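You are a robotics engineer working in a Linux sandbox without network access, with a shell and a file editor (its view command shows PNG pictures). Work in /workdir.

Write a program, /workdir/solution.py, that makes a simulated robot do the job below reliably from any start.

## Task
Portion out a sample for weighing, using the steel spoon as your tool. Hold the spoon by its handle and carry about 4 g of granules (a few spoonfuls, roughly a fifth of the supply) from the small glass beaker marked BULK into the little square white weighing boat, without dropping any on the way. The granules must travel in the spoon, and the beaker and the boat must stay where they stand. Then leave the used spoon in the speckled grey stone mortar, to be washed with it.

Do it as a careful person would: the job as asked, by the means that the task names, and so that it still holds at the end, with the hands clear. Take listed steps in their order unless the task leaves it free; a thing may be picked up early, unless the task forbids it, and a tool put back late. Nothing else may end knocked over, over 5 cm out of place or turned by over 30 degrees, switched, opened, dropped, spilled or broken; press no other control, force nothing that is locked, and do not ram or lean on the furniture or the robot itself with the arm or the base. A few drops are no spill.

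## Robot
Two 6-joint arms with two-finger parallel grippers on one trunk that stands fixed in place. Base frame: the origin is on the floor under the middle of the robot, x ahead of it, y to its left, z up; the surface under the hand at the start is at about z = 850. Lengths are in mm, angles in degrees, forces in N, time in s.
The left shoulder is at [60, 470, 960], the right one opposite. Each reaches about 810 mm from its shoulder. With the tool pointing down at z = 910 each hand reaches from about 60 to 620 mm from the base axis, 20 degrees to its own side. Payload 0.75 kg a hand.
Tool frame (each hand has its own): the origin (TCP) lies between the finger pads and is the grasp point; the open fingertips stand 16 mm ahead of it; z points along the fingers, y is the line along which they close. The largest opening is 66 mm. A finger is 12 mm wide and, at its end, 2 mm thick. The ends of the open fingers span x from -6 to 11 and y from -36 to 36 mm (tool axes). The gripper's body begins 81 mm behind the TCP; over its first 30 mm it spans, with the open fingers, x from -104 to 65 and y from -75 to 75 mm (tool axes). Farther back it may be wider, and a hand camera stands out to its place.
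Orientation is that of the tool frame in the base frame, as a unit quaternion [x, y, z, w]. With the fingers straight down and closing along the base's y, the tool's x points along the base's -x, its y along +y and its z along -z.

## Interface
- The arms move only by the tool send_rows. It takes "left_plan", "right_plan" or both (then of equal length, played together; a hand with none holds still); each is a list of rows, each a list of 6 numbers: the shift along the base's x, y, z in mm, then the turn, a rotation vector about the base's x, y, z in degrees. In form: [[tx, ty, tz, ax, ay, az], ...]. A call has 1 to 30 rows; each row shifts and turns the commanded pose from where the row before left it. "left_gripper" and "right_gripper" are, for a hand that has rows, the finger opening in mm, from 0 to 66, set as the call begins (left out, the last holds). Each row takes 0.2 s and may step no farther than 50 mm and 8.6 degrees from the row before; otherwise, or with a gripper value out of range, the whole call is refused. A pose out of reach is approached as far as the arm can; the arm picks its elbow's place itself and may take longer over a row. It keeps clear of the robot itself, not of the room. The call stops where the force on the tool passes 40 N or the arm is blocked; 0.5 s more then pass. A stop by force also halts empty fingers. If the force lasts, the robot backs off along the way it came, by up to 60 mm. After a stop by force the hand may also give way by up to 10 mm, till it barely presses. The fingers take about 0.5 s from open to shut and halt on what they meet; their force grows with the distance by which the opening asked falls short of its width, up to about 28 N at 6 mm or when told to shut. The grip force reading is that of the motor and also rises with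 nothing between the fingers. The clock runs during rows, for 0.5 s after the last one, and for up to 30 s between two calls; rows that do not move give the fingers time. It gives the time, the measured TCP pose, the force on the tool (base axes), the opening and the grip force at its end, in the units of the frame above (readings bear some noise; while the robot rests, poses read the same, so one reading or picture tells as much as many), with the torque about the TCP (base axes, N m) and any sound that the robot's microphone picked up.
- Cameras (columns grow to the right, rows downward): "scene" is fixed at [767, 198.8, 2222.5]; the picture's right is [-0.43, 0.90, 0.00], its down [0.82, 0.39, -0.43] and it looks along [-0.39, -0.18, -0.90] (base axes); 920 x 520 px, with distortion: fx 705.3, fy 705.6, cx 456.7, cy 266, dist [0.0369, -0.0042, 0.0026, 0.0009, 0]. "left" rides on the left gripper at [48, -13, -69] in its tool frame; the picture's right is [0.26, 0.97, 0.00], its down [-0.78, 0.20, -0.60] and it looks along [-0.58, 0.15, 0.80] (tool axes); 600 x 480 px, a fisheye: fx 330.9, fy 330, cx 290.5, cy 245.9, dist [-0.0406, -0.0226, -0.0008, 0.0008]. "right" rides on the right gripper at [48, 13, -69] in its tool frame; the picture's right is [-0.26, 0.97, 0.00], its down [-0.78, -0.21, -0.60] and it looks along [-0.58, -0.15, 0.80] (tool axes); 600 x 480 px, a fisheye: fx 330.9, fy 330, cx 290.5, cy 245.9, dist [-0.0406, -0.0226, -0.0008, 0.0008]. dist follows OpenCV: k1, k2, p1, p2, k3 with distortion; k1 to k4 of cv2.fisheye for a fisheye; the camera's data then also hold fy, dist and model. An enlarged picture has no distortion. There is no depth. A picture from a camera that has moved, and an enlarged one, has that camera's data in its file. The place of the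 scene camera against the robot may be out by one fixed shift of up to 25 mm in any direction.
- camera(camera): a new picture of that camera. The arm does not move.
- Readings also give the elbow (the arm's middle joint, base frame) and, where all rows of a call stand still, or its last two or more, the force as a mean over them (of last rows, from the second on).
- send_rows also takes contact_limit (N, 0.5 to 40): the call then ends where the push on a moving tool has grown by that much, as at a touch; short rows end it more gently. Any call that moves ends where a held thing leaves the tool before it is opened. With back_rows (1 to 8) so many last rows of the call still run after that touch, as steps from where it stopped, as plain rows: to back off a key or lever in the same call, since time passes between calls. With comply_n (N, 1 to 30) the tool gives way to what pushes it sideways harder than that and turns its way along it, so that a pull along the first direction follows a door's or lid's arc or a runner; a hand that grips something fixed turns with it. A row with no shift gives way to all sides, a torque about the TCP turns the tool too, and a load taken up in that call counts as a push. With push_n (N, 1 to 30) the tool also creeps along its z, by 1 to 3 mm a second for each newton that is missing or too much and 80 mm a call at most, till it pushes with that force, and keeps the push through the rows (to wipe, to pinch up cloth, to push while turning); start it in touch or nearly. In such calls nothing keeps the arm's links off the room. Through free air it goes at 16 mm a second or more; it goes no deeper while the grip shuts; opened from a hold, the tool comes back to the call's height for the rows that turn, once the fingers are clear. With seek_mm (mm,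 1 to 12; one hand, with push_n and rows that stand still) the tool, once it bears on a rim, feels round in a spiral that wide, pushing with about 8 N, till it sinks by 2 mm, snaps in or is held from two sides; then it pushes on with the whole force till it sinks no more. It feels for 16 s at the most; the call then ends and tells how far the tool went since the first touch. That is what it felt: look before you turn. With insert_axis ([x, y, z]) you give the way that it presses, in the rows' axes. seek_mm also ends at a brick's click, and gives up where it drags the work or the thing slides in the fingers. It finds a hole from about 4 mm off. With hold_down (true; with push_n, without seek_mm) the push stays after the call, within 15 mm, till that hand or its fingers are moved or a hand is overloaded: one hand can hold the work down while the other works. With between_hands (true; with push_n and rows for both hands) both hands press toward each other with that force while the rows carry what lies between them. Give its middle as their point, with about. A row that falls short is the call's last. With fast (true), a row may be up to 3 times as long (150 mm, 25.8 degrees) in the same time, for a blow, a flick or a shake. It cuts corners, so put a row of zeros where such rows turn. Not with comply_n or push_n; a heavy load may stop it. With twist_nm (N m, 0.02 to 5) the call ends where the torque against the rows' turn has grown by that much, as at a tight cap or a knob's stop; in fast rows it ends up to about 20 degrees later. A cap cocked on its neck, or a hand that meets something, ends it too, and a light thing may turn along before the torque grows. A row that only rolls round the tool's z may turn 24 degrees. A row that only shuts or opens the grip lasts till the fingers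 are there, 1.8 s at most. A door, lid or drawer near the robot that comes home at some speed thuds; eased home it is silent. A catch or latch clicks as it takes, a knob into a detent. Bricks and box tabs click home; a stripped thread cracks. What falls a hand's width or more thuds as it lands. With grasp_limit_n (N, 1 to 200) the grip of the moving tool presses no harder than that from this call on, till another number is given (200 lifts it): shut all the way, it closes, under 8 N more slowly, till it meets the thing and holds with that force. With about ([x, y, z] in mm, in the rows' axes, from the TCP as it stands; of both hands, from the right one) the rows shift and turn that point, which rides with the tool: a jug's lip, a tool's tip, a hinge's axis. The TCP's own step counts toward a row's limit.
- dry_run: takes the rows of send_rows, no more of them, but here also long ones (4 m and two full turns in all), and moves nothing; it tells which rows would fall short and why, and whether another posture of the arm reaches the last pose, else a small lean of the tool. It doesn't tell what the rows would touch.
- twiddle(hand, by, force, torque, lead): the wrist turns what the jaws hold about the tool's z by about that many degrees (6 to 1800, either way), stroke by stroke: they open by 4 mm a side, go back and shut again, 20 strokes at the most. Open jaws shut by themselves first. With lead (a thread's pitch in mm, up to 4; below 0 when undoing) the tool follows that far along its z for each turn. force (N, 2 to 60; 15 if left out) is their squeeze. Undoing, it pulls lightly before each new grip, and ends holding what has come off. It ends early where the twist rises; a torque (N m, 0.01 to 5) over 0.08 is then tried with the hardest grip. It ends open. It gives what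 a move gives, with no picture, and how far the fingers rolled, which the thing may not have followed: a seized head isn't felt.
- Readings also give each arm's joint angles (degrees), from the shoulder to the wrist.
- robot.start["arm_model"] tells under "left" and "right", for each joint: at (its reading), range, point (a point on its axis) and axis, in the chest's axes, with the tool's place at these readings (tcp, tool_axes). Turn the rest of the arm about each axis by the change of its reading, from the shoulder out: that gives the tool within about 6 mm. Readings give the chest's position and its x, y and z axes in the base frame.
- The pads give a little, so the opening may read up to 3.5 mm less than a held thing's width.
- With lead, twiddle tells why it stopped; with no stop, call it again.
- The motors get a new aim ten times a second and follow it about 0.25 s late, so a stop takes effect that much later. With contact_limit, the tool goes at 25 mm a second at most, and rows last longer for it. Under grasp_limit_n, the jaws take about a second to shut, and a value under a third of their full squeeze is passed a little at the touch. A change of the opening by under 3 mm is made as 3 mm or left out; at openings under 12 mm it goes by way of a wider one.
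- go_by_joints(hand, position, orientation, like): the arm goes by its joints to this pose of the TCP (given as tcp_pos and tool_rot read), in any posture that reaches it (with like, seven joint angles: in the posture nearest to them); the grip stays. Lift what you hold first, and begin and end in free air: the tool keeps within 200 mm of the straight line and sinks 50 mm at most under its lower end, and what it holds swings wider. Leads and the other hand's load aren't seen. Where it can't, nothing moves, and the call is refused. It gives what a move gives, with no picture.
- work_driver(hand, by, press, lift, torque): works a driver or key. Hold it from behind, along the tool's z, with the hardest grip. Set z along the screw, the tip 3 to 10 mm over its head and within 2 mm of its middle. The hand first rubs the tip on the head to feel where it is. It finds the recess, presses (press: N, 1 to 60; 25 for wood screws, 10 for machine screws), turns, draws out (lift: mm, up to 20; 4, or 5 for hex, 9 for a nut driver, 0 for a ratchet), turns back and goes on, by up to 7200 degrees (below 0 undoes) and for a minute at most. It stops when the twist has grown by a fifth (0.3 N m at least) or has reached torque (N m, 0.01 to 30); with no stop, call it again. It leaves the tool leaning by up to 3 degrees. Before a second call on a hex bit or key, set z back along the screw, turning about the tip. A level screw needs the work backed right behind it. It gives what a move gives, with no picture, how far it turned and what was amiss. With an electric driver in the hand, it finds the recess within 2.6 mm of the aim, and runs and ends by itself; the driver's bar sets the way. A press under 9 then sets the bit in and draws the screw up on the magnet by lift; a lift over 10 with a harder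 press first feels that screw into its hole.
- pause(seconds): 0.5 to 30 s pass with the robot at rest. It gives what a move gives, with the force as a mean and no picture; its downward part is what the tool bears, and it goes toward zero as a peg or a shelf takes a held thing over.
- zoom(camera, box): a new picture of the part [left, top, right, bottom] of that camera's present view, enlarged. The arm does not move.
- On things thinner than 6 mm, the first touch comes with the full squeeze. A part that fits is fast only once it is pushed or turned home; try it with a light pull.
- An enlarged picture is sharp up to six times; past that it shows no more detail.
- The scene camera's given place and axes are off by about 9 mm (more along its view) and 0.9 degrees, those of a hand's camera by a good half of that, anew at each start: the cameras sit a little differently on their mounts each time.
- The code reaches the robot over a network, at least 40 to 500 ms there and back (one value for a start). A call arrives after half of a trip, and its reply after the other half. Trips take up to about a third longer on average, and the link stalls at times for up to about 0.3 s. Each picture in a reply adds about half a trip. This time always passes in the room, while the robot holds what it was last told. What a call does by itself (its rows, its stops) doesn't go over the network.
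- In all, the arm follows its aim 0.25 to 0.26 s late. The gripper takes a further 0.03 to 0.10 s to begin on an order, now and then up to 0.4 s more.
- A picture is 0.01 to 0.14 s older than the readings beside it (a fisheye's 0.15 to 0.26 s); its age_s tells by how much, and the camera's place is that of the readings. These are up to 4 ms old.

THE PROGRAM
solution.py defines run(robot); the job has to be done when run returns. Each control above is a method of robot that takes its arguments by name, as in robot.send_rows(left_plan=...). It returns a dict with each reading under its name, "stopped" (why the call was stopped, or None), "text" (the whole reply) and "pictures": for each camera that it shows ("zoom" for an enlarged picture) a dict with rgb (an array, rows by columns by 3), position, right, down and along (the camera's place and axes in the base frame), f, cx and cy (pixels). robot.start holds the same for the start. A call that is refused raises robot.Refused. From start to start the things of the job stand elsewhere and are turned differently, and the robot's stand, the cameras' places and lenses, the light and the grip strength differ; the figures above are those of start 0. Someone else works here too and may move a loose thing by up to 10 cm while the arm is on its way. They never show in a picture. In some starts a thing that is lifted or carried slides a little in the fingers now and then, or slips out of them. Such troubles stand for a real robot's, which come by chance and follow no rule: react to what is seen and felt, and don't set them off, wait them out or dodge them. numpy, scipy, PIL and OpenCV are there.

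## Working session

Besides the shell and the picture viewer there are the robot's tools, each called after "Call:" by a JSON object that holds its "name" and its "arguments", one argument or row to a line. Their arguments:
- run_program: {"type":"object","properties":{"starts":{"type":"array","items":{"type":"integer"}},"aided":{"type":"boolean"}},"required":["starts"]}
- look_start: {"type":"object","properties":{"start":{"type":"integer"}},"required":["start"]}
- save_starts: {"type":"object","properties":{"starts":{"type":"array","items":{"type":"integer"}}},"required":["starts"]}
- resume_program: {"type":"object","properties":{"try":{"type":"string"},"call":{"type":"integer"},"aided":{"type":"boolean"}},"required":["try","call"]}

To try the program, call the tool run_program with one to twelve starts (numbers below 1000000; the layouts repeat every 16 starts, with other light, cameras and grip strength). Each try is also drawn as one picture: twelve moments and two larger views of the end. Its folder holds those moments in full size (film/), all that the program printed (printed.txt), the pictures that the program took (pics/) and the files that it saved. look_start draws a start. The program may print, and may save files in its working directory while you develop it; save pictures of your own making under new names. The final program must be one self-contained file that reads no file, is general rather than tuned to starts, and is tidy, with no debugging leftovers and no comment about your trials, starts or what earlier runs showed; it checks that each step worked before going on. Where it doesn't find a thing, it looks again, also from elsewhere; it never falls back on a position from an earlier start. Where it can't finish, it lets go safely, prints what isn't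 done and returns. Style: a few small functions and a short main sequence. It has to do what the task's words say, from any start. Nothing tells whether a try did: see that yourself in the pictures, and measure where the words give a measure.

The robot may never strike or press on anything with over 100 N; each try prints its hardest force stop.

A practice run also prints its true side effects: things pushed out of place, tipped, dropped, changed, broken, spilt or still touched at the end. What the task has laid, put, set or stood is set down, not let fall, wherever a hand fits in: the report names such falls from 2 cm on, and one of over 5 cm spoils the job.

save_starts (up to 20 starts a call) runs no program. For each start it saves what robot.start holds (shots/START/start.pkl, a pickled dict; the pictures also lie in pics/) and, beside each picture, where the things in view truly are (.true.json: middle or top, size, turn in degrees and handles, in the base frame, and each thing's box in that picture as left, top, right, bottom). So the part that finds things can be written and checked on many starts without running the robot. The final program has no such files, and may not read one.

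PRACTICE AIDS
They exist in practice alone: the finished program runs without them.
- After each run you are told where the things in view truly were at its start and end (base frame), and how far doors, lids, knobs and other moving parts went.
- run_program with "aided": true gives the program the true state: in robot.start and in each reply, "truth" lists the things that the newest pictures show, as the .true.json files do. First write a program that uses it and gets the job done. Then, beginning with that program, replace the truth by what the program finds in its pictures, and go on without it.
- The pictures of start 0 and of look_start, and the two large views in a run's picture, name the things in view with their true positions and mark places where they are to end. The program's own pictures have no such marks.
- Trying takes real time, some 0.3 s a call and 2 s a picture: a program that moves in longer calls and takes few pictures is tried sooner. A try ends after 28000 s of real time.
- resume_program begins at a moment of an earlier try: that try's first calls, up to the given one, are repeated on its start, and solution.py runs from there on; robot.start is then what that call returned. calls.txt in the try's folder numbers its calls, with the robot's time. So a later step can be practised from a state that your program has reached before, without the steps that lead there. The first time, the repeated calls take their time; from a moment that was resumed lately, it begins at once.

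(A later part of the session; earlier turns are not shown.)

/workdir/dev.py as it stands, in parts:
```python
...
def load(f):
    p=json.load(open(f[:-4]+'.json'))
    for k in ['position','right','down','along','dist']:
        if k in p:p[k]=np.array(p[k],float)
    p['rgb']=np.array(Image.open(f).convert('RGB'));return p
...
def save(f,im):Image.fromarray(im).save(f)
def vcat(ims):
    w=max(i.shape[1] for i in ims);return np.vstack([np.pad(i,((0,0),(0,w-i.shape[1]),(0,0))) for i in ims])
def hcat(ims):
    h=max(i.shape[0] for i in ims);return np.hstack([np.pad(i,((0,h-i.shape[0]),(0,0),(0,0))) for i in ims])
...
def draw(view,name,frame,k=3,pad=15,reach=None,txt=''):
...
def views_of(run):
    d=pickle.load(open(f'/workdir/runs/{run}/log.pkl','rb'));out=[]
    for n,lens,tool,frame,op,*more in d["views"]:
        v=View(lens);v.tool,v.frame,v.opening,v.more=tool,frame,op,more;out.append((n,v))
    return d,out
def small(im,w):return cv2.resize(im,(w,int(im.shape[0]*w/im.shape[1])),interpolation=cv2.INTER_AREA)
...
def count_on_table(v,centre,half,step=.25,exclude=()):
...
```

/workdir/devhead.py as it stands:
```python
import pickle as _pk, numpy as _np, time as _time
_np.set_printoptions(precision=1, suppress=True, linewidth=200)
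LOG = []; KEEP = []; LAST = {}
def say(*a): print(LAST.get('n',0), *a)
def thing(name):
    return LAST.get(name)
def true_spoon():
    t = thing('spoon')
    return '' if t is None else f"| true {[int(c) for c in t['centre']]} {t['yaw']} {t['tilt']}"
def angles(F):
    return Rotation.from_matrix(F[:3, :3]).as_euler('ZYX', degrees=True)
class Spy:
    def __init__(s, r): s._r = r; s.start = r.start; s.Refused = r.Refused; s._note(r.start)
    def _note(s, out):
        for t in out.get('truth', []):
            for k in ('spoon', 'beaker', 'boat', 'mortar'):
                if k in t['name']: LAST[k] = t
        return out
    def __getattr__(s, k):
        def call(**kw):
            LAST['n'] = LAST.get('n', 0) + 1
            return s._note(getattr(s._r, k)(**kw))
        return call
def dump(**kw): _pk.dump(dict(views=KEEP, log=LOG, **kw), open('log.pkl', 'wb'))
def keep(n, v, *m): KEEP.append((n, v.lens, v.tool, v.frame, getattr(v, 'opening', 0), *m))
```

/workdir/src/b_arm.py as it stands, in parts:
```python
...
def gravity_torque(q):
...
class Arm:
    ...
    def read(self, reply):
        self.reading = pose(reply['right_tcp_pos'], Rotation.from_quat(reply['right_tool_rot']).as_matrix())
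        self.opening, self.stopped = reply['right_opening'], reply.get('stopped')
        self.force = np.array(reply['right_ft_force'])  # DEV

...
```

```bash
cd /workdir; cat > show2.py <<'EOF'
exec(open('dev.py').read())
run=sys.argv[1];d,V=views_of(run)
L=[small(v.rgb,190) for n,v in V if n=='load'];C=[small(v.rgb[90:510,90:510],190) for n,v in V if n=='count'][0::3]
R=[small(v.rgb,507) for n,v in V if n in('smortar','sall','table')]
save('v/a.png',vcat([hcat(L+C),hcat(R)]))
for n,v in V:
    if n=='table':print(count_on_table(v,v.more[0]+[0,0,1.5],(110,130),exclude=[(d['at']['beaker'][:3,3],70)])[:3])
EOF
python3 show2.py 025_start3; grep -v -E " boat | beaker " runs/025_start3/printed.txt | head -22
```

```text
(np.float64(213.0), np.float64(212.05736137667304), np.float64(16.34375))
22 calibration 17 [ 0.   0.1 -0.2  1.1 -0.2 -1.8] [-13.2  -2.2  11.2] [291.8 -85.3 921.8] [401.6  29.7 865.3] 0.7
28 lying [ 280.7 -266.6  858.7] [113.5   0.   -1.5] 0.91 | true [282, -270, 857] 113.0 0
31 lying [ 280.3 -266.2  858.7] [113.5   0.   -2.4] 0.89 | true [282, -270, 857] 113.0 0
39 touch -1 [0.2 0.  0.3] None [ 3.8 -2.7 13.2]
40 shut (54, 0) 0.0 [-0.8  0.1 -0.4] | true [353, -232, 857] 110.0 18
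48 lying [ 352.6 -228.3  858.3] [110.6  -0.3  15.6] 0.92 | true [353, -232, 857] 110.0 18
51 lying [ 351.6 -228.2  858.5] [110.6   0.1  13.8] 0.83 | true [353, -232, 857] 110.0 18
58 touch 0 [-0.2  0.3  2.5] None [ 2.9 -1.2 13.6]
59 shut (54, 0) 6.0 [0.2 0.  1.8] | true [351, -233, 857] 111.0 17
62 held 1 0.93 open 6.0 pinch [-0.6 -1.1 13.5] [-0.1 -2.   2.5] mid [ 351.5 -230.4  913.9] [109.8  -1.8  15.7] | true [353, -234, 915] 110.0 17
62 plan (120, 0) (120, 0, 72, -45) [16.  16.1 16.2] 47 61
73 misses [ 0.2 -0.2  0.5] [-1.4  1.1 -1.7] [-0.1  0.3 -1.8] [-0.2 -0.8  0.9] [-0.2  1.8 -0.8]
78 held 1 0.93 open 6.0 pinch [ 0.2 -1.  13.1] [ 0.6 -0.2  1.3] mid [427.8 -20.6 953.1] [120.7   1.7  -1.5] | true [431, -25, 954] 121.0 2
91 held 1 0.77 open 6.0 pinch [-0.5 -1.  12.4] [ 0.7 -1.9  5.1] mid [382.7 -35.  958.4] [120.   -1.9   4. ] | true [385, -38, 958] 120.0 2
91 plan (120, 0) (120, 0, 72, -45) [16.1 16.2 16.3] 53 66
103 misses [ 1.6 -0.7 -2.1] [ 0.3  0.1 -0.7] [-0.1 -1.3 -1.2] [-0.7 -2.   1.2] [ 0.7  1.6 -2.9]
108 held 1 0.8 open 6.0 pinch [ 0.  -0.7 12.4] [ 0.8 -1.2  1. ] mid [424.8 -14.4 954.2] [120.    0.6  -4.7] | true [428, -18, 954] 120.0 3
121 held 1 0.89 open 6.0 pinch [-0.2 -0.8 12.1] [ 0.8 -1.8  3.5] mid [379.  -34.8 958.1] [120.1  -1.1   2.5] | true [382, -38, 958] 120.0 2
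121 plan (120, 0) (120, 0, 72, -45) [16.1 16.2 16.3] 51 64
131 misses [-1.  -0.7 -1.6] [-0.6  0.1  1. ] [-1.1 -0.7 -0.1] [ 0.1 -0.9  0.1] [-1.  -0.5 -0.9]
136 held 1 0.88 open 6.0 pinch [ 0.2 -0.6 12. ] [ 0.9 -1.6  0.3] mid [424.8 -26.1 952.4] [120.   -0.1  -3.5] | true [428, -30, 952] 120.0 1
149 held 1 0.86 open 6.0 pinch [-0.4 -0.7 11.4] [ 0.8 -2.7  3.6] mid [381.2 -34.8 960.4] [119.6  -1.5   3.1] | true [384, -38, 959] 119.0 2
```

View /workdir/v/a.png

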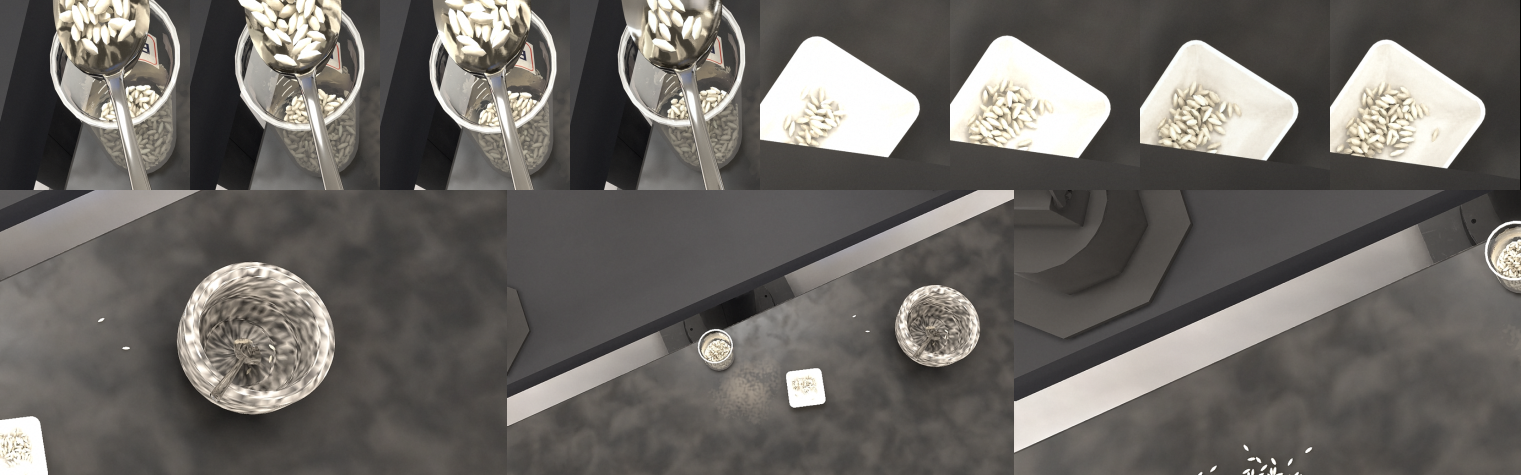

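```bash
cd /workdir; python3 - <<'EOF'
exec(open('dev.py').read())
d,V=views_of('025_start3')
H=[draw(v,'spoon',v.more[0],k=1,pad=20)[:230] for n,v in V if n=='held']
M=[small(draw(v,'mortar',v.more[0],k=1,pad=40,reach=4),400) for n,v in V if n=='mortar']
save('v/a.png',vcat([hcat([h[:,:170] for h in H]),hcat(M+[small(v.rgb[100:500,100:500],300) for n,v in V if n=='count'][-3:])]))
for run in ('022_start12','023_start12','025_start3','021_start7'):
    L=pickle.load(open(f'runs/{run}/log.pkl','rb'))['log']
    L=[l for l in L if not l['touching']]
    Q=np.array([l['q'] for l in L]);C=np.array([l['c'] for l in L]);Hh=np.array([l['h'] for l in L]);G=np.array([l['goal'] for l in L]);T=np.array([gravity_torque(q) for q in Q])
    print(run,len(L),'rms err',(Q-G).std(0))
    for j in range(6):
        A=np.c_[np.ones(len(L)),T[:,j],Hh[:,j],Hh[:,j]*np.abs(T[:,j])];y=Q[:,j]-C[:,j]
        x=least_squares(lambda x:A@x-y,np.zeros(4),loss='soft_l1',f_scale=.05).x;print('  ',j,x.round(3),'res',np.percentile(np.abs(A@x-y),(50,90)).round(2),'tau',T[:,j].min().round(1),T[:,j].max().round(1))
EOF
```

```text
022_start12 57 rms err [0.1  0.2  0.25 0.21 0.2  0.23]
   0 [-0.06  0.   -0.21  0.  ] res [0.06 0.16] tau 0.0 0.0
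   1 [ 0.05  0.14 -0.52 -0.07] res [0.1  0.18] tau 2.1 8.8
   2 [-2.34  0.78  0.57 -0.27] res [0.14 0.36] tau 3.1 4.1
   3 [ 0.02  0.7  -0.19  0.17] res [0.11 0.26] tau -0.4 0.5
   4 [-0.21  0.23 -0.24  0.33] res [0.12 0.31] tau -0.4 0.2
   5 [-0.07 -0.11 -0.11  0.  ] res [0.13 0.32] tau 0.0 0.0
023_start12 41 rms err [0.13 0.15 0.23 0.15 0.19 0.34]
   0 [ 0.03  0.03 -0.13  0.  ] res [0.08 0.19] tau 0.0 0.0
   1 [ 0.13  0.15 -0.49 -0.07] res [0.15 0.24] tau 2.1 7.9
   2 [ 0.5   0.01 -1.5   0.31] res [0.15 0.46] tau 3.1 4.1
   3 [ 0.    0.79 -0.24  0.44] res [0.06 0.17] tau -0.3 0.5
   4 [-0.09  0.46 -0.06 -0.86] res [0.15 0.43] tau -0.4 0.2
   5 [-0.04  0.   -0.23  0.  ] res [0.15 0.6 ] tau 0.0 0.0
025_start3 123 rms err [0.16 0.48 0.8  0.3  0.38 0.43]
   0 [-0.05  0.   -0.14  0.  ] res [0.1  0.24] tau 0.0 0.0
   1 [ 0.48  0.1  -0.45 -0.09] res [0.18 0.55] tau 2.1 10.7
   2 [-1.25  0.53  0.05 -0.16] res [0.27 0.94] tau 2.6 4.6
   3 [-0.09  0.48 -0.3   0.36] res [0.13 0.35] tau -0.5 0.5
   4 [-0.33 -0.46 -0.22 -0.32] res [0.21 0.58] tau -0.5 0.6
   5 [-0.08 -0.02 -0.21  0.  ] res [0.2  0.54] tau 0.0 0.0
021_start7 28 rms err [0.14 0.23 0.28 0.22 0.25 0.29]
   0 [ 0.24  0.   -0.13  0.  ] res [0.13 0.23] tau 0.0 0.0
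   1 [ 0.08  0.18 -0.59 -0.09] res [0.06 0.21] tau 2.0 8.6
   2 [-0.14  0.11 -0.33 -0.  ] res [0.06 0.23] tau 2.7 4.2
   3 [-0.03  1.03 -0.19  0.61] res [0.1  0.31] tau -0.4 0.4
   4 [ 0.09 -0.21 -0.19  0.3 ] res [0.11 0.27] tau -0.4 0.2
   5 [ 0.34  0.01 -0.33  0.  ] res [0.17 0.45] tau 0.0 0.0
```

View /workdir/v/a.png

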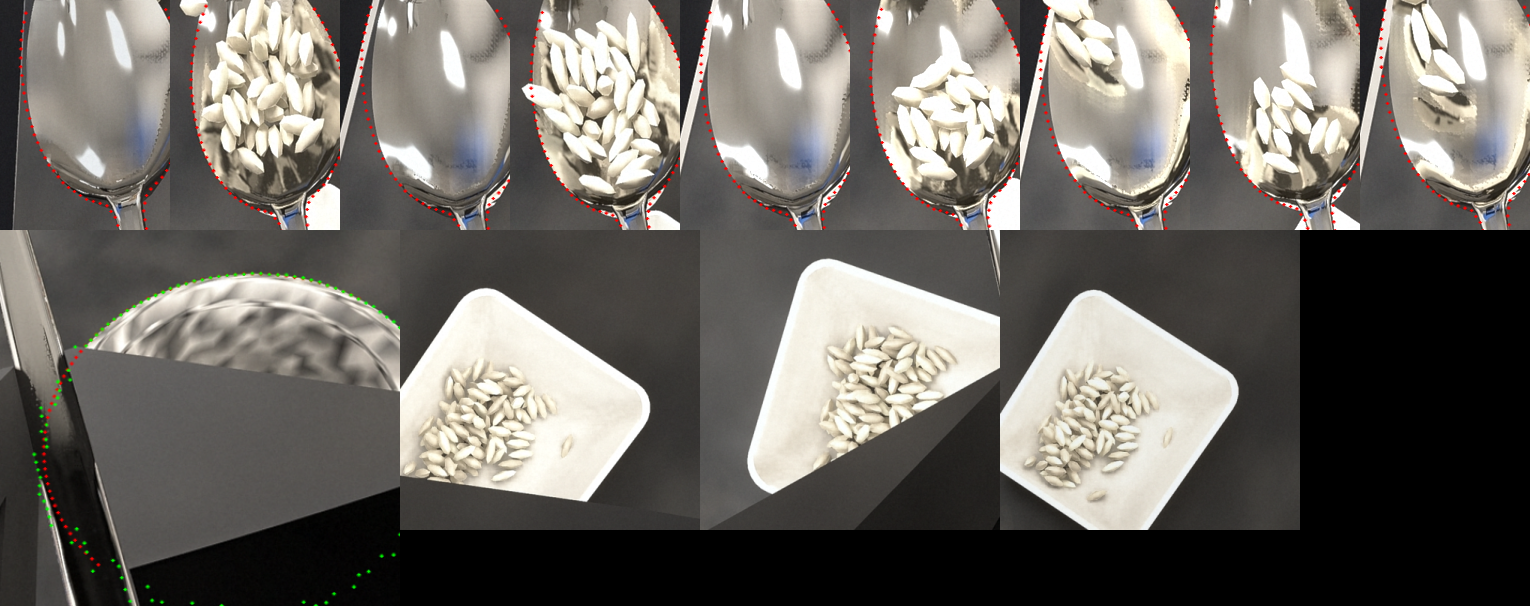

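```bash
cd /workdir; ls; ls runs | tail; wc -l src/*.py; cat src/a_geom.py src/b_arm.py
```

```text
cal.pkl
cal2.pkl
dev.py
devdump.py
devhead.py
devscoop.py
exp1.py
exp10.py
exp11.py
exp12.py
exp13.py
exp2.py
exp3.py
exp4.py
exp5.py
exp6.py
exp7.py
exp8.py
exp9.py
lib0.py
lib1.py
mont.py
pics
runs
shots
show.py
show2.py
solution.py
src
start0
t.py
t2.py
t3.py
t4.py
t5.py
t6.py
t7.py
t8.py
tools.py
v
vis0.py
019_start12
019_start7
020_start12
020_start7
021_start12
021_start7
022_start12
023_start12
024_start12
025_start3
   71 src/a_geom.py
  151 src/b_arm.py
  128 src/c_vision.py
  120 src/d_fit.py
  178 src/e_bench.py
  130 src/f_spoon.py
  119 src/g_portion.py
   55 src/h_mortar.py
  952 total
from itertools import chain, product

import cv2
import numpy as np
from scipy.ndimage import gaussian_filter1d
from scipy.optimize import least_squares
from scipy.spatial import cKDTree
from scipy.spatial.transform import Rotation

TABLE = 850.0
UP = np.array([0.0, 0.0, 1.0])
BEAKER_HEIGHT, BEAKER_RIM = 72.5, 26.9
BOAT_HEIGHT, BOAT_HALF = 16.0, 30.4
MORTAR_HEIGHT, MORTAR_RADIUS = 90.0, 64.7

# The spoon in its own frame: origin at the tip, x from the handle to the tip, z up when it lies flat.
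SPOON_X = np.array([-140, -138.7, -136.8, -133.8, -126, -116, -106, -96, -87, -77, -67, -57, -50, -47, -44.3,
                    -40.3, -35.4, -30.5, -24.6, -17.7, -12.8, -7.9, -3.9, -1, 0])
SPOON_HALF = np.array([0, 2.7, 4.1, 4.7, 4.6, 4.2, 3.8, 3.3, 2.9, 2.4, 2.1, 2.1, 2.5, 3.7, 7.2,
                       10.5, 12.8, 14, 14.4, 13.7, 12.3, 9.8, 6.9, 3, 0])
SPOON_EDGE = np.array([-7.1, -7.2, -7.3, -7.5, -8, -7.4, -5.5, -3.7, -2.1, -0.3, 1.5, 3, 2.9, 2.2, 1.3,
                       0.5, 0, 0, 0, 0, 0, 0, 0, 0, 0])
SPOON_DEPTH = 9.3


class Trouble(Exception):
    """A step did not work."""


def turn(vector):
    return Rotation.from_rotvec(vector, degrees=True).as_matrix()


def turn_of(matrix):
    return Rotation.from_matrix(matrix).as_rotvec(degrees=True)


def rx(a):
    c, s = np.cos(np.radians(a)), np.sin(np.radians(a))
    return np.array([[1, 0, 0], [0, c, -s], [0, s, c]])


def ry(a):
    c, s = np.cos(np.radians(a)), np.sin(np.radians(a))
    return np.array([[c, 0, s], [0, 1, 0], [-s, 0, c]])


def rz(a):
    c, s = np.cos(np.radians(a)), np.sin(np.radians(a))
    return np.array([[c, -s, 0], [s, c, 0], [0, 0, 1]])


def pose(position, axes=np.eye(3)):
    matrix = np.eye(4)
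    matrix[:3, :3], matrix[:3, 3] = axes, position
    return matrix


def apply(frame, points):
    return np.asarray(points, float) @ frame[:3, :3].T + frame[:3, 3]


def nudge(step):
    return pose(step[:3], turn(step[3:]))


def azimuth(vector):
    return np.degrees(np.arctan2(vector[1], vector[0]))


inv, norm = np.linalg.inv, np.linalg.norm


SHOULDER = np.array([60.0, -470.0, 960.0])
UPPER_ARM, FOREARM, HAND = np.array([59.55, 0, 300]), 300.0, 199.7
JOINT_LOW, JOINT_HIGH = np.array([-60, -60, 22, -165, 12, -168]), np.array([120, 66, 160, 165, 121, 168])
SAG = np.array([0, 0.16, 0.12, 0.5, 0.3, 0])               # degrees a joint gives for each N m of gravity
FRICTION = np.array([0.15, 1.05, 0.45, 0.2, 0.25, 0.15])   # degrees a joint trails its command


def forward(q):
    upper = rz(q[0]) @ ry(q[1])
    fore = upper @ ry(q[2])
    axes = fore @ rz(q[3]) @ ry(q[4]) @ rz(q[5])
    return pose(SHOULDER + upper @ UPPER_ARM + fore[:, 2] * FOREARM + axes[:, 2] * HAND, axes)


def inverse(tool):
    """The right arm's joint angles for a tool pose; stretched toward it where it is out of reach."""
    wrist = tool[:3, 3] - tool[:3, 2] * HAND - SHOULDER
    upper, crook = norm(UPPER_ARM), np.degrees(np.arctan2(UPPER_ARM[0], UPPER_ARM[2]))
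    bend = np.arccos(np.clip((wrist @ wrist - upper**2 - FOREARM**2) / (2 * upper * FOREARM), -1, 1))
    lean = np.arctan2(norm(wrist[:2]), wrist[2]) - np.arctan2(FOREARM * np.sin(bend), upper + FOREARM * np.cos(bend))
    m = (rz(azimuth(wrist)) @ ry(np.degrees(lean + bend))).T @ tool[:3, :3]
    return np.array([azimuth(wrist), np.degrees(lean) - crook, np.degrees(bend) + crook, azimuth(m[:, 2]),
                     np.degrees(np.arccos(np.clip(m[2, 2], -1, 1))), azimuth([-m[2, 0], m[2, 1]])])


def gravity_torque(q):
    upper = rz(q[0]) @ ry(q[1])
    fore = upper @ ry(q[2])
    roll = fore @ rz(q[3])
    hand = 72 * (roll @ ry(q[4]))[:, 2]
    lower = hand + 1.35 * FOREARM * fore[:, 2]
    levers = [hand, lower + 2.2 * upper @ UPPER_ARM, lower, hand, hand, hand]
    axes = [UP, upper[:, 1], upper[:, 1], fore[:, 2], roll[:, 1], UP]
    return 9.81e-3 * np.einsum('ij,ij->i', np.cross(UP, levers), axes)


def pointing(heading, pitch):
    """Tool axes with the fingers pitch degrees below level and the camera's side toward heading."""
    return rz(heading) @ ry(pitch + 90) @ rz(180)


def between(start, end, mm, degrees):
    """Even steps from one pose to another, the first left out."""
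    shift, twist = end[:3, 3] - start[:3, 3], turn_of(end[:3, :3] @ start[:3, :3].T)
    count = int(max(norm(shift) / mm, norm(twist) / degrees)) + 1
    return [pose(start[:3, 3] + shift * k, turn(twist * k) @ start[:3, :3]) for k in np.arange(1, count + 1) / count]


def by_joints(start, end, degrees=5):
    return list(np.linspace(start, end, int(np.abs(end - start).max() / degrees) + 2)[1:])


class Arm:
    """The right arm, with its joints' zero errors, sag and friction made up for."""

    def __init__(self, robot):
        self.robot, self.zero, self.heading = robot, np.zeros(6), np.zeros(6)
        self.trim, self.friction, self.hold = np.zeros(6), FRICTION.copy(), None
        self.read(robot.start)
        self.camera = View(robot.start['pictures']['right'])
        self.given_mount = self.mount = inv(self.reading) @ self.camera.given

    def read(self, reply):
        self.reading = pose(reply['right_tcp_pos'], Rotation.from_quat(reply['right_tool_rot']).as_matrix())
        self.opening, self.stopped = reply['right_opening'], reply.get('stopped')
        self.force = np.array(reply['right_ft_force'])  # DEV

    @property
    def q(self):
        return inverse(self.reading) + self.zero

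    @property
    def tool(self):
        return forward(self.q)

    def reset(self, hand, tool):
        """Sends a hand to a known commanded pose."""
        self.read(self.robot.go_by_joints(hand=hand, position=tool[:3, 3].tolist(),
                                          orientation=Rotation.from_matrix(tool[:3, :3]).as_quat().tolist()))
        if hand == 'right':
            self.command, self.goal = tool, self.q

    def aim_for(self, q):
        return forward(q - self.zero - SAG * gravity_torque(q) + self.trim + self.friction * self.heading)

    def play(self, path, rest=0, grip=None, touching=False):
        """Moves through a list of joint angles. Returns how far the tool rests from the last of them."""
        rows, here = [], self.q
        for q in path:
            moving = np.abs(q - here) > 0.06
            self.heading, here = np.where(moving, np.sign(q - here), self.heading), np.where(moving, q, here)
            for step in between(self.command, self.aim_for(q), 49, 8.5):
                rows.append([*(step - self.command)[:3, 3], *turn_of(step[:3, :3] @ self.command[:3, :3].T)])
                self.command = step
        rows = np.array(rows + [[0] * 6] * rest, float).tolist()
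        for first in range(0, len(rows), 30):
            fingers = {} if grip is None else {'right_gripper': grip}
            reply = self.robot.send_rows(right_plan=rows[first:first + 30], **fingers)
            self.read(reply)
            if self.stopped:
                say('STOP', self.stopped)  # DEV
                self.command, self.goal = self.reading, self.q
                if touching:
                    return self.tool[:3, 3] - forward(path[-1])[:3, 3]
                raise Trouble(self.stopped)
        self.goal = path[-1]
        miss = self.tool[:3, 3] - forward(self.goal)[:3, 3]
        if LOG is not None: LOG.append(dict(q=self.q, goal=self.goal, c=inverse(self.command) + self.zero, h=self.heading, touching=touching, miss=miss))  # DEV
        if norm(miss) > 20:
            self.command, self.goal = self.aim_for(self.q), self.q
            raise Trouble('the arm fell short of its goal')
        if not touching:
            error = np.clip(self.q - self.goal, -1, 1)
            self.trim -= 0.3 * error
            self.friction = np.clip(self.friction - 0.2 * error * self.heading, 0, 2 * FRICTION)
        return miss

    def line(self, tools, mm=20, degrees=6, **options):
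        """Moves the tool in straight lines through the poses."""
        steps = [forward(self.goal)]
        for tool in tools:
            steps += between(steps[-1], tool, mm, degrees)
        return self.play([inverse(step) for step in steps[1:]], **options)

    def settle(self, tool, within=1.0):
        """Moves straight to a pose and corrects till the tool rests there."""
        for _ in range(4):
            if norm(self.line([tool])) < within:
                break

    def grip(self, opening, rows=3):
        """Sets the fingers with the arm at rest and bearing on nothing."""
        for _ in range(3):
            self.heading = np.zeros(6)
            self.play([self.q], rest=rows, grip=opening, touching=True)
            if not self.stopped:
                break

    def look(self, at=None, half=None):
        """A picture from the hand's camera: the whole of it, or enlarged on what lies within half of a point."""
        if at is None:
            view = View(self.robot.camera(camera='right')['pictures']['right'])
        else:
            self.camera.frame = self.tool @ self.mount
            view = enlarged(self.robot, 'right', self.camera, at, half)
        view.angles, view.opening = inverse(view.given @ inv(self.given_mount)), self.opening
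        view.tool = forward(view.angles + self.zero)
        view.frame = view.tool @ self.mount
        return view
```

```bash
cd /workdir; cat src/c_vision.py src/d_fit.py
```

```text
class View:
    """A picture together with the pose of its camera."""

    def __init__(self, picture):
        self.lens, self.rgb, self.tool = picture, picture['rgb'], None
        self.grey = self.rgb.astype(np.float32).mean(2)
        self.given = pose(picture['position'], np.column_stack([picture[k] for k in ('right', 'down', 'along')]))
        self.frame = self.given.copy()

    def project(self, points):
        x, y, z = np.moveaxis((np.asarray(points, float) - self.frame[:3, 3]) @ self.frame[:3, :3], -1, 0)
        model, k = self.lens.get('model'), self.lens.get('dist')
        if model == 'fisheye':
            r = np.hypot(x, y) + 1e-9
            t = np.arctan2(r, z)
            scale = t * (1 + k[0] * t**2 + k[1] * t**4 + k[2] * t**6 + k[3] * t**8) / r
            a, b = x * scale, y * scale
        else:
            a, b = x / np.maximum(z, 1), y / np.maximum(z, 1)
            if k is not None and len(k) == 5:
                r = a * a + b * b
                scale = 1 + k[0] * r + k[1] * r**2 + k[4] * r**3
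                a, b = (a * scale + 2 * k[2] * a * b + k[3] * (r + 2 * a * a),
                        b * scale + 2 * k[3] * a * b + k[2] * (r + 2 * b * b))
        f = self.lens['f']
        return np.stack([f * a + self.lens['cx'], self.lens.get('fy', f) * b + self.lens['cy']], -1)

    def sees(self, points):
        """Which points lie in the picture and not behind a finger."""
        pixels = self.project(points)
        seen = ((pixels >= 4) & (pixels < np.array(self.grey.shape[::-1]) - 4)).all(-1)
        if self.tool is not None:
            eye, ends = (apply(inv(self.tool), p) for p in (self.frame[:3, 3], points))
            for x in (-6, 9):
                part = (x - eye[0]) / (ends[:, 0] - eye[0] + 1e-9)
                crossing = eye + part[:, None] * (ends - eye)
                seen &= ~((part > 0) & (part < 0.9) & (crossing[:, 2] < 18 - max(x, 0))
                          & (np.abs(crossing[:, 1]) > self.opening / 2 + 2))
        return seen

    def sample(self, pixels, image=None):
        u, v = np.moveaxis(pixels.astype(np.float32), -1, 0)
        return cv2.remap(self.grey if image is None else image, u, v, cv2.INTER_LINEAR,
                         borderMode=cv2.BORDER_REPLICATE)

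    def from_above(self, centre, half, step, image=None):
        """The picture laid on the level plane through centre, and the point under each of its pixels."""
        half = np.broadcast_to(half, 2)
        x, y = np.meshgrid(np.arange(-half[0], half[0], step), np.arange(-half[1], half[1], step))
        points = np.stack([x, y, 0 * x], -1) + centre
        image = self.grey if image is None else image
        blur = 0.4 * step * self.lens['f'] / norm(centre - self.frame[:3, 3])
        if blur > 0.6:
            image = cv2.GaussianBlur(image, (0, 0), blur)
        return self.sample(self.project(points), image), points


def stencil(half, step):
    ticks = np.arange(-round(half / step), round(half / step) + 1) * step
    return np.meshgrid(ticks, ticks)


def best_match(image, points, templates, method=cv2.TM_CCOEFF_NORMED):
    """The score, the place and the key of the template that fits best."""
    found = []
    for key, template in templates.items():
        _, score, _, (u, v) = cv2.minMaxLoc(cv2.matchTemplate(image, template.astype(np.float32), method))
        found.append((score, points[v + len(template) // 2, u + len(template) // 2], key))
    return max(found, key=lambda match: match[0])


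def contrast(image, size):
    """How much each pixel stands out from the bench round it."""
    ground = cv2.medianBlur(np.clip(image, 0, 255).astype(np.uint8), size).astype(np.float32)
    slope = np.hypot(cv2.Sobel(image, cv2.CV_32F, 1, 0), cv2.Sobel(image, cv2.CV_32F, 0, 1)) / 4
    return np.minimum((np.abs(image - ground) + slope) / (ground + 15), 0.6)


def spot_beaker(view, centre, half):
    image, points = view.from_above(np.r_[centre[:2], TABLE + BEAKER_HEIGHT], np.add(half, 36), 0.8)
    image = cv2.GaussianBlur(image, (0, 0), 0.8)
    ridges = cv2.morphologyEx(image, cv2.MORPH_TOPHAT, cv2.getStructuringElement(cv2.MORPH_ELLIPSE, (9, 9)))
    radius, rings = np.hypot(*stencil(35, 0.8)), {}
    for size in (0.9, 0.95, 1, 1.05, 1.1):
        off = np.abs(radius - BEAKER_RIM * size)
        ring, flanks = np.exp(-0.5 * (off / 1.2)**2), np.exp(-0.5 * (off - 4)**2)
        rings[size] = ring / ring.sum() - flanks / flanks.sum()
    score, place, size = best_match(np.minimum(ridges / (image + 10), 0.35), points, rings, cv2.TM_CCORR)
    return score / 0.04, pose(place), size


def spot_boat(view, centre, half):
    image, points = view.from_above(np.r_[centre[:2], TABLE + BOAT_HEIGHT], np.add(half, 46), 1.5)
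    x, y = stencil(45, 1.5)
    squares = {}
    for yaw in range(0, 90, 6):
        (c, s), _ = rz(yaw)[:2, :2].T
        squares[yaw] = np.clip(BOAT_HALF - np.maximum(np.abs(x * c + y * s), np.abs(y * c - x * s)), -1, 1)
    score, place, yaw = best_match(image, points, squares)
    return score / 0.7, pose(place, rz(yaw)), 1


def spot_mortar(view, centre, half):
    image, points = view.from_above(np.r_[centre[:2], TABLE + MORTAR_HEIGHT], np.add(half, 80), 2)
    speckle = cv2.GaussianBlur(contrast(image, 9), (0, 0), 1.2)
    disc = np.clip(MORTAR_RADIUS - np.hypot(*stencil(78, 2)), -2, 2)
    score, place, _ = best_match(speckle, points, {0: disc - disc.mean()}, cv2.TM_CCORR)
    return score / np.abs(disc).sum() / 0.05, pose(place), 1


def spot_spoon(view, centre, half):
    image, points = view.from_above(np.r_[centre[:2], TABLE + 7], np.add(half, 82), 1.5)
    x, y = stencil(80, 1.5)
    shapes = {}
    for yaw in range(0, 360, 4):
        (c, s), _ = rz(yaw)[:2, :2].T
        along, across = x * c + y * s - 70, np.abs(y * c - x * s)
        off = np.hypot(np.maximum(np.abs(along + 70) - 70, 0),
                       np.maximum(across - np.interp(along, SPOON_X, SPOON_HALF), 0))
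        shape = np.zeros_like(x)
        for part in (along < -92, (along >= -92) & (along < -46), along >= -46):
            body, ground = part & (off < 0.7), part & (off > 3) & (off < 10)
            shape += body / body.sum() - 1.5 * ground / ground.sum()
        shapes[yaw] = shape / 3
    score, place, yaw = best_match(contrast(image, 25), points, shapes, cv2.TM_CCORR)
    return score / 0.15, pose(place + rz(yaw) @ [70, 0, SPOON_DEPTH - 7], rz(yaw)), 1


def enlarged(robot, camera, view, at, half):
    """An enlarged picture of what lies within half of a point."""
    size = np.array(view.grey.shape[::-1])
    reach = min(view.lens['f'] * half / norm(at - view.frame[:3, 3]), size.min() / 2)
    centre = np.clip(view.project(at), reach, size - reach)
    box = np.r_[centre - reach, centre + reach].round().astype(int).tolist()
    return View(robot.zoom(camera=camera, box=box)['pictures']['zoom'])


def loop_outline(x, y, z, spacing):
    """Points along a closed line that runs anticlockwise, and its direction at each."""
    corners = np.column_stack(np.broadcast_arrays(x, y, z))
    corners = np.vstack([corners, corners[:1]])
    length = np.r_[0, np.cumsum(norm(np.diff(corners, axis=0), axis=1))]
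    marks = np.arange(0, length[-1], spacing)
    here, back, ahead = (np.column_stack([np.interp((marks + d) % length[-1], length, c) for c in corners.T])
                         for d in (0, -1, 1))
    return here, (ahead - back) / 2


ROUND = np.radians(np.arange(0, 360, 2))
CORNERS = np.radians([a + b for a in (0, 90, 180, 270) for b in np.linspace(1, 89, 8)])
OUTLINES = {
    'beaker': loop_outline(BEAKER_RIM * np.cos(ROUND), BEAKER_RIM * np.sin(ROUND), 0, 2),
    'boat': loop_outline(*(7 * f(CORNERS) + (BOAT_HALF - 7) * np.sign(f(CORNERS)) for f in (np.cos, np.sin)), 0, 3),
    'mortar': loop_outline(MORTAR_RADIUS * np.cos(ROUND), MORTAR_RADIUS * np.sin(ROUND), 1, 3),
    'spoon': loop_outline(np.r_[SPOON_X, SPOON_X[-2:0:-1]], np.r_[-SPOON_HALF, SPOON_HALF[-2:0:-1]],
                          np.r_[SPOON_EDGE, SPOON_EDGE[-2:0:-1]], 1.5)}


def edge_strength(name, lines):
    """How well each place along lines that run outward across the thing's outline suits that outline."""
    if name == 'beaker':
        lines = gaussian_filter1d(lines, 5, axis=1)
        flanks = np.roll(lines, 24, 1), np.roll(lines, -24, 1)
        return (lines - 0.5 * np.maximum(*flanks) - 0.25 * np.add(*flanks)) / 25
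    if name == 'boat':
        return -gaussian_filter1d(lines, 4, axis=1, order=1) / 4
    slope = np.abs(gaussian_filter1d(lines, 2, axis=1, order=1))
    slope /= slope + 0.8
    beyond = np.mean([np.roll(slope, -k, 1) for k in range(8, 28, 2)], 0)
    return (slope - 1.5 * beyond) * 3


def find_edges(view, name, frame, reach):
    """For each point of the outline: the edge pixel near it, the way across (mm a pixel) and a weight."""
    points, directions = OUTLINES[name]
    placed = apply(frame, points)
    pixels, seen = view.project(placed), view.sees(placed)
    if name == 'mortar':
        seen &= ((placed - frame[:3, 3]) * (view.frame[:3, 3] - placed))[:, :2].sum(1) < 0
    along = view.project(apply(frame, points + 0.2 * directions)) - pixels
    across = np.c_[-along[:, 1], along[:, 0]] / (norm(along, axis=1)[:, None] + 1e-9)
    if (view.frame[:3, 3] - frame[:3, 3]) @ frame[:3, 2] < 0:
        across = -across
    scale = view.lens['f'] / norm(placed - view.frame[:3, 3], axis=1)[:, None]
    offsets = np.arange(-reach - 3, reach + 3.05, 0.1)
    lines = view.sample(pixels[:, None] + (across * scale)[:, None] * offsets[:, None])
    strength, offsets = edge_strength(name, lines)[:, 30:-30], offsets[30:-30]
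    best = np.argmax(strength * np.exp(-0.5 * (offsets / reach)**2), 1)
    weight = np.clip(strength[np.arange(len(best)), best], 0, 1)
    return pixels + across * scale * offsets[best, None], across / scale, weight, seen


def fit_outline(views, name, guess, spread, reaches=(5, 3, 1.5, 0.8), pivot=(0, 0, 0)):
    """The pose near guess (spread: mm and degrees about pivot, in its own axes) at which the outline meets the
    pictures' edges, and the share of the outline in view that does."""
    points, step, spread = OUTLINES[name][0], np.zeros(6), np.array(spread, float)

    def moved(step):
        return guess @ pose(pivot) @ nudge(step) @ inv(pose(pivot))

    def gaps(step):
        placed = apply(moved(step), points)
        return np.concatenate([((view.project(placed) - e[0]) * e[1]).sum(1) for view, e in zip(views, edges)])

    for reach in reaches:
        edges = [find_edges(view, name, moved(step), reach) for view in views]
        weight, seen = (np.concatenate([e[k] for e in edges]) for k in (2, 3))
        step = least_squares(lambda s: np.r_[np.arcsinh(gaps(s) * 5 / reach) * weight * seen / 2, s / spread],
                             step, loss='soft_l1', x_scale=spread, max_nfev=12).x
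    good = (np.abs(gaps(step)) < 0.2 + 0.3 * reaches[-1]) & (weight > 0.4) & seen
    return moved(step), good.sum() / max(seen.sum(), len(seen) / 2)


SPOTTERS = {'beaker': spot_beaker, 'boat': spot_boat, 'mortar': spot_mortar, 'spoon': spot_spoon}


def sight(view, name, near, half):
    """Where a thing lies from the camera, by its outline alone; None where it isn't seen."""
    score, frame, size = SPOTTERS[name](view, near, half)
    frame[:3, 3] = view.frame[:3, 3] + (frame[:3, 3] - view.frame[:3, 3]) / size
    frame, share = fit_outline([view], name, frame, [10, 10, 20, 4, 4, 10], (6, 4, 2, 1))
    return (inv(view.frame) @ frame)[:3, 3] if score > 1 and share > 0.75 else None


def adjust(given_mount, sightings, places):
    """The joints' zero errors, the camera's mount and the things' places that fit all sightings together."""
    names = list(places)
    spread = np.r_[0.4, 0.6, 4, 4, 4, 4, 4, 4, 0.4, 0.4, 0.4, 3, [60] * 2 * len(names), [0.004] * len(names)]

    def unpack(x):
        shifts = x[12:12 + 2 * len(names)].reshape(-1, 2)
        return (np.r_[0, x[:5]], given_mount @ nudge(x[5:11]),
                {name: places[name] + np.r_[shift, x[11]] for name, shift in zip(names, shifts)})

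    def errors(x):
        zero, mount, found = unpack(x)
        out = []
        for angles, name, seen in sightings:
            off = apply(inv(forward(angles + zero) @ mount), found[name]) - seen * (1 + x[names.index(name) - len(names)])
            out.append(off - 0.75 * seen * (off @ seen) / (seen @ seen))
        return np.array(out)

    x = np.zeros(len(spread))
    for loss in ('linear', 'cauchy'):
        x = least_squares(lambda x: np.r_[errors(x).ravel() / 0.8, x / spread / 2.5], x, loss=loss, x_scale=spread).x
    return (*unpack(x), norm(errors(x), axis=1))
```

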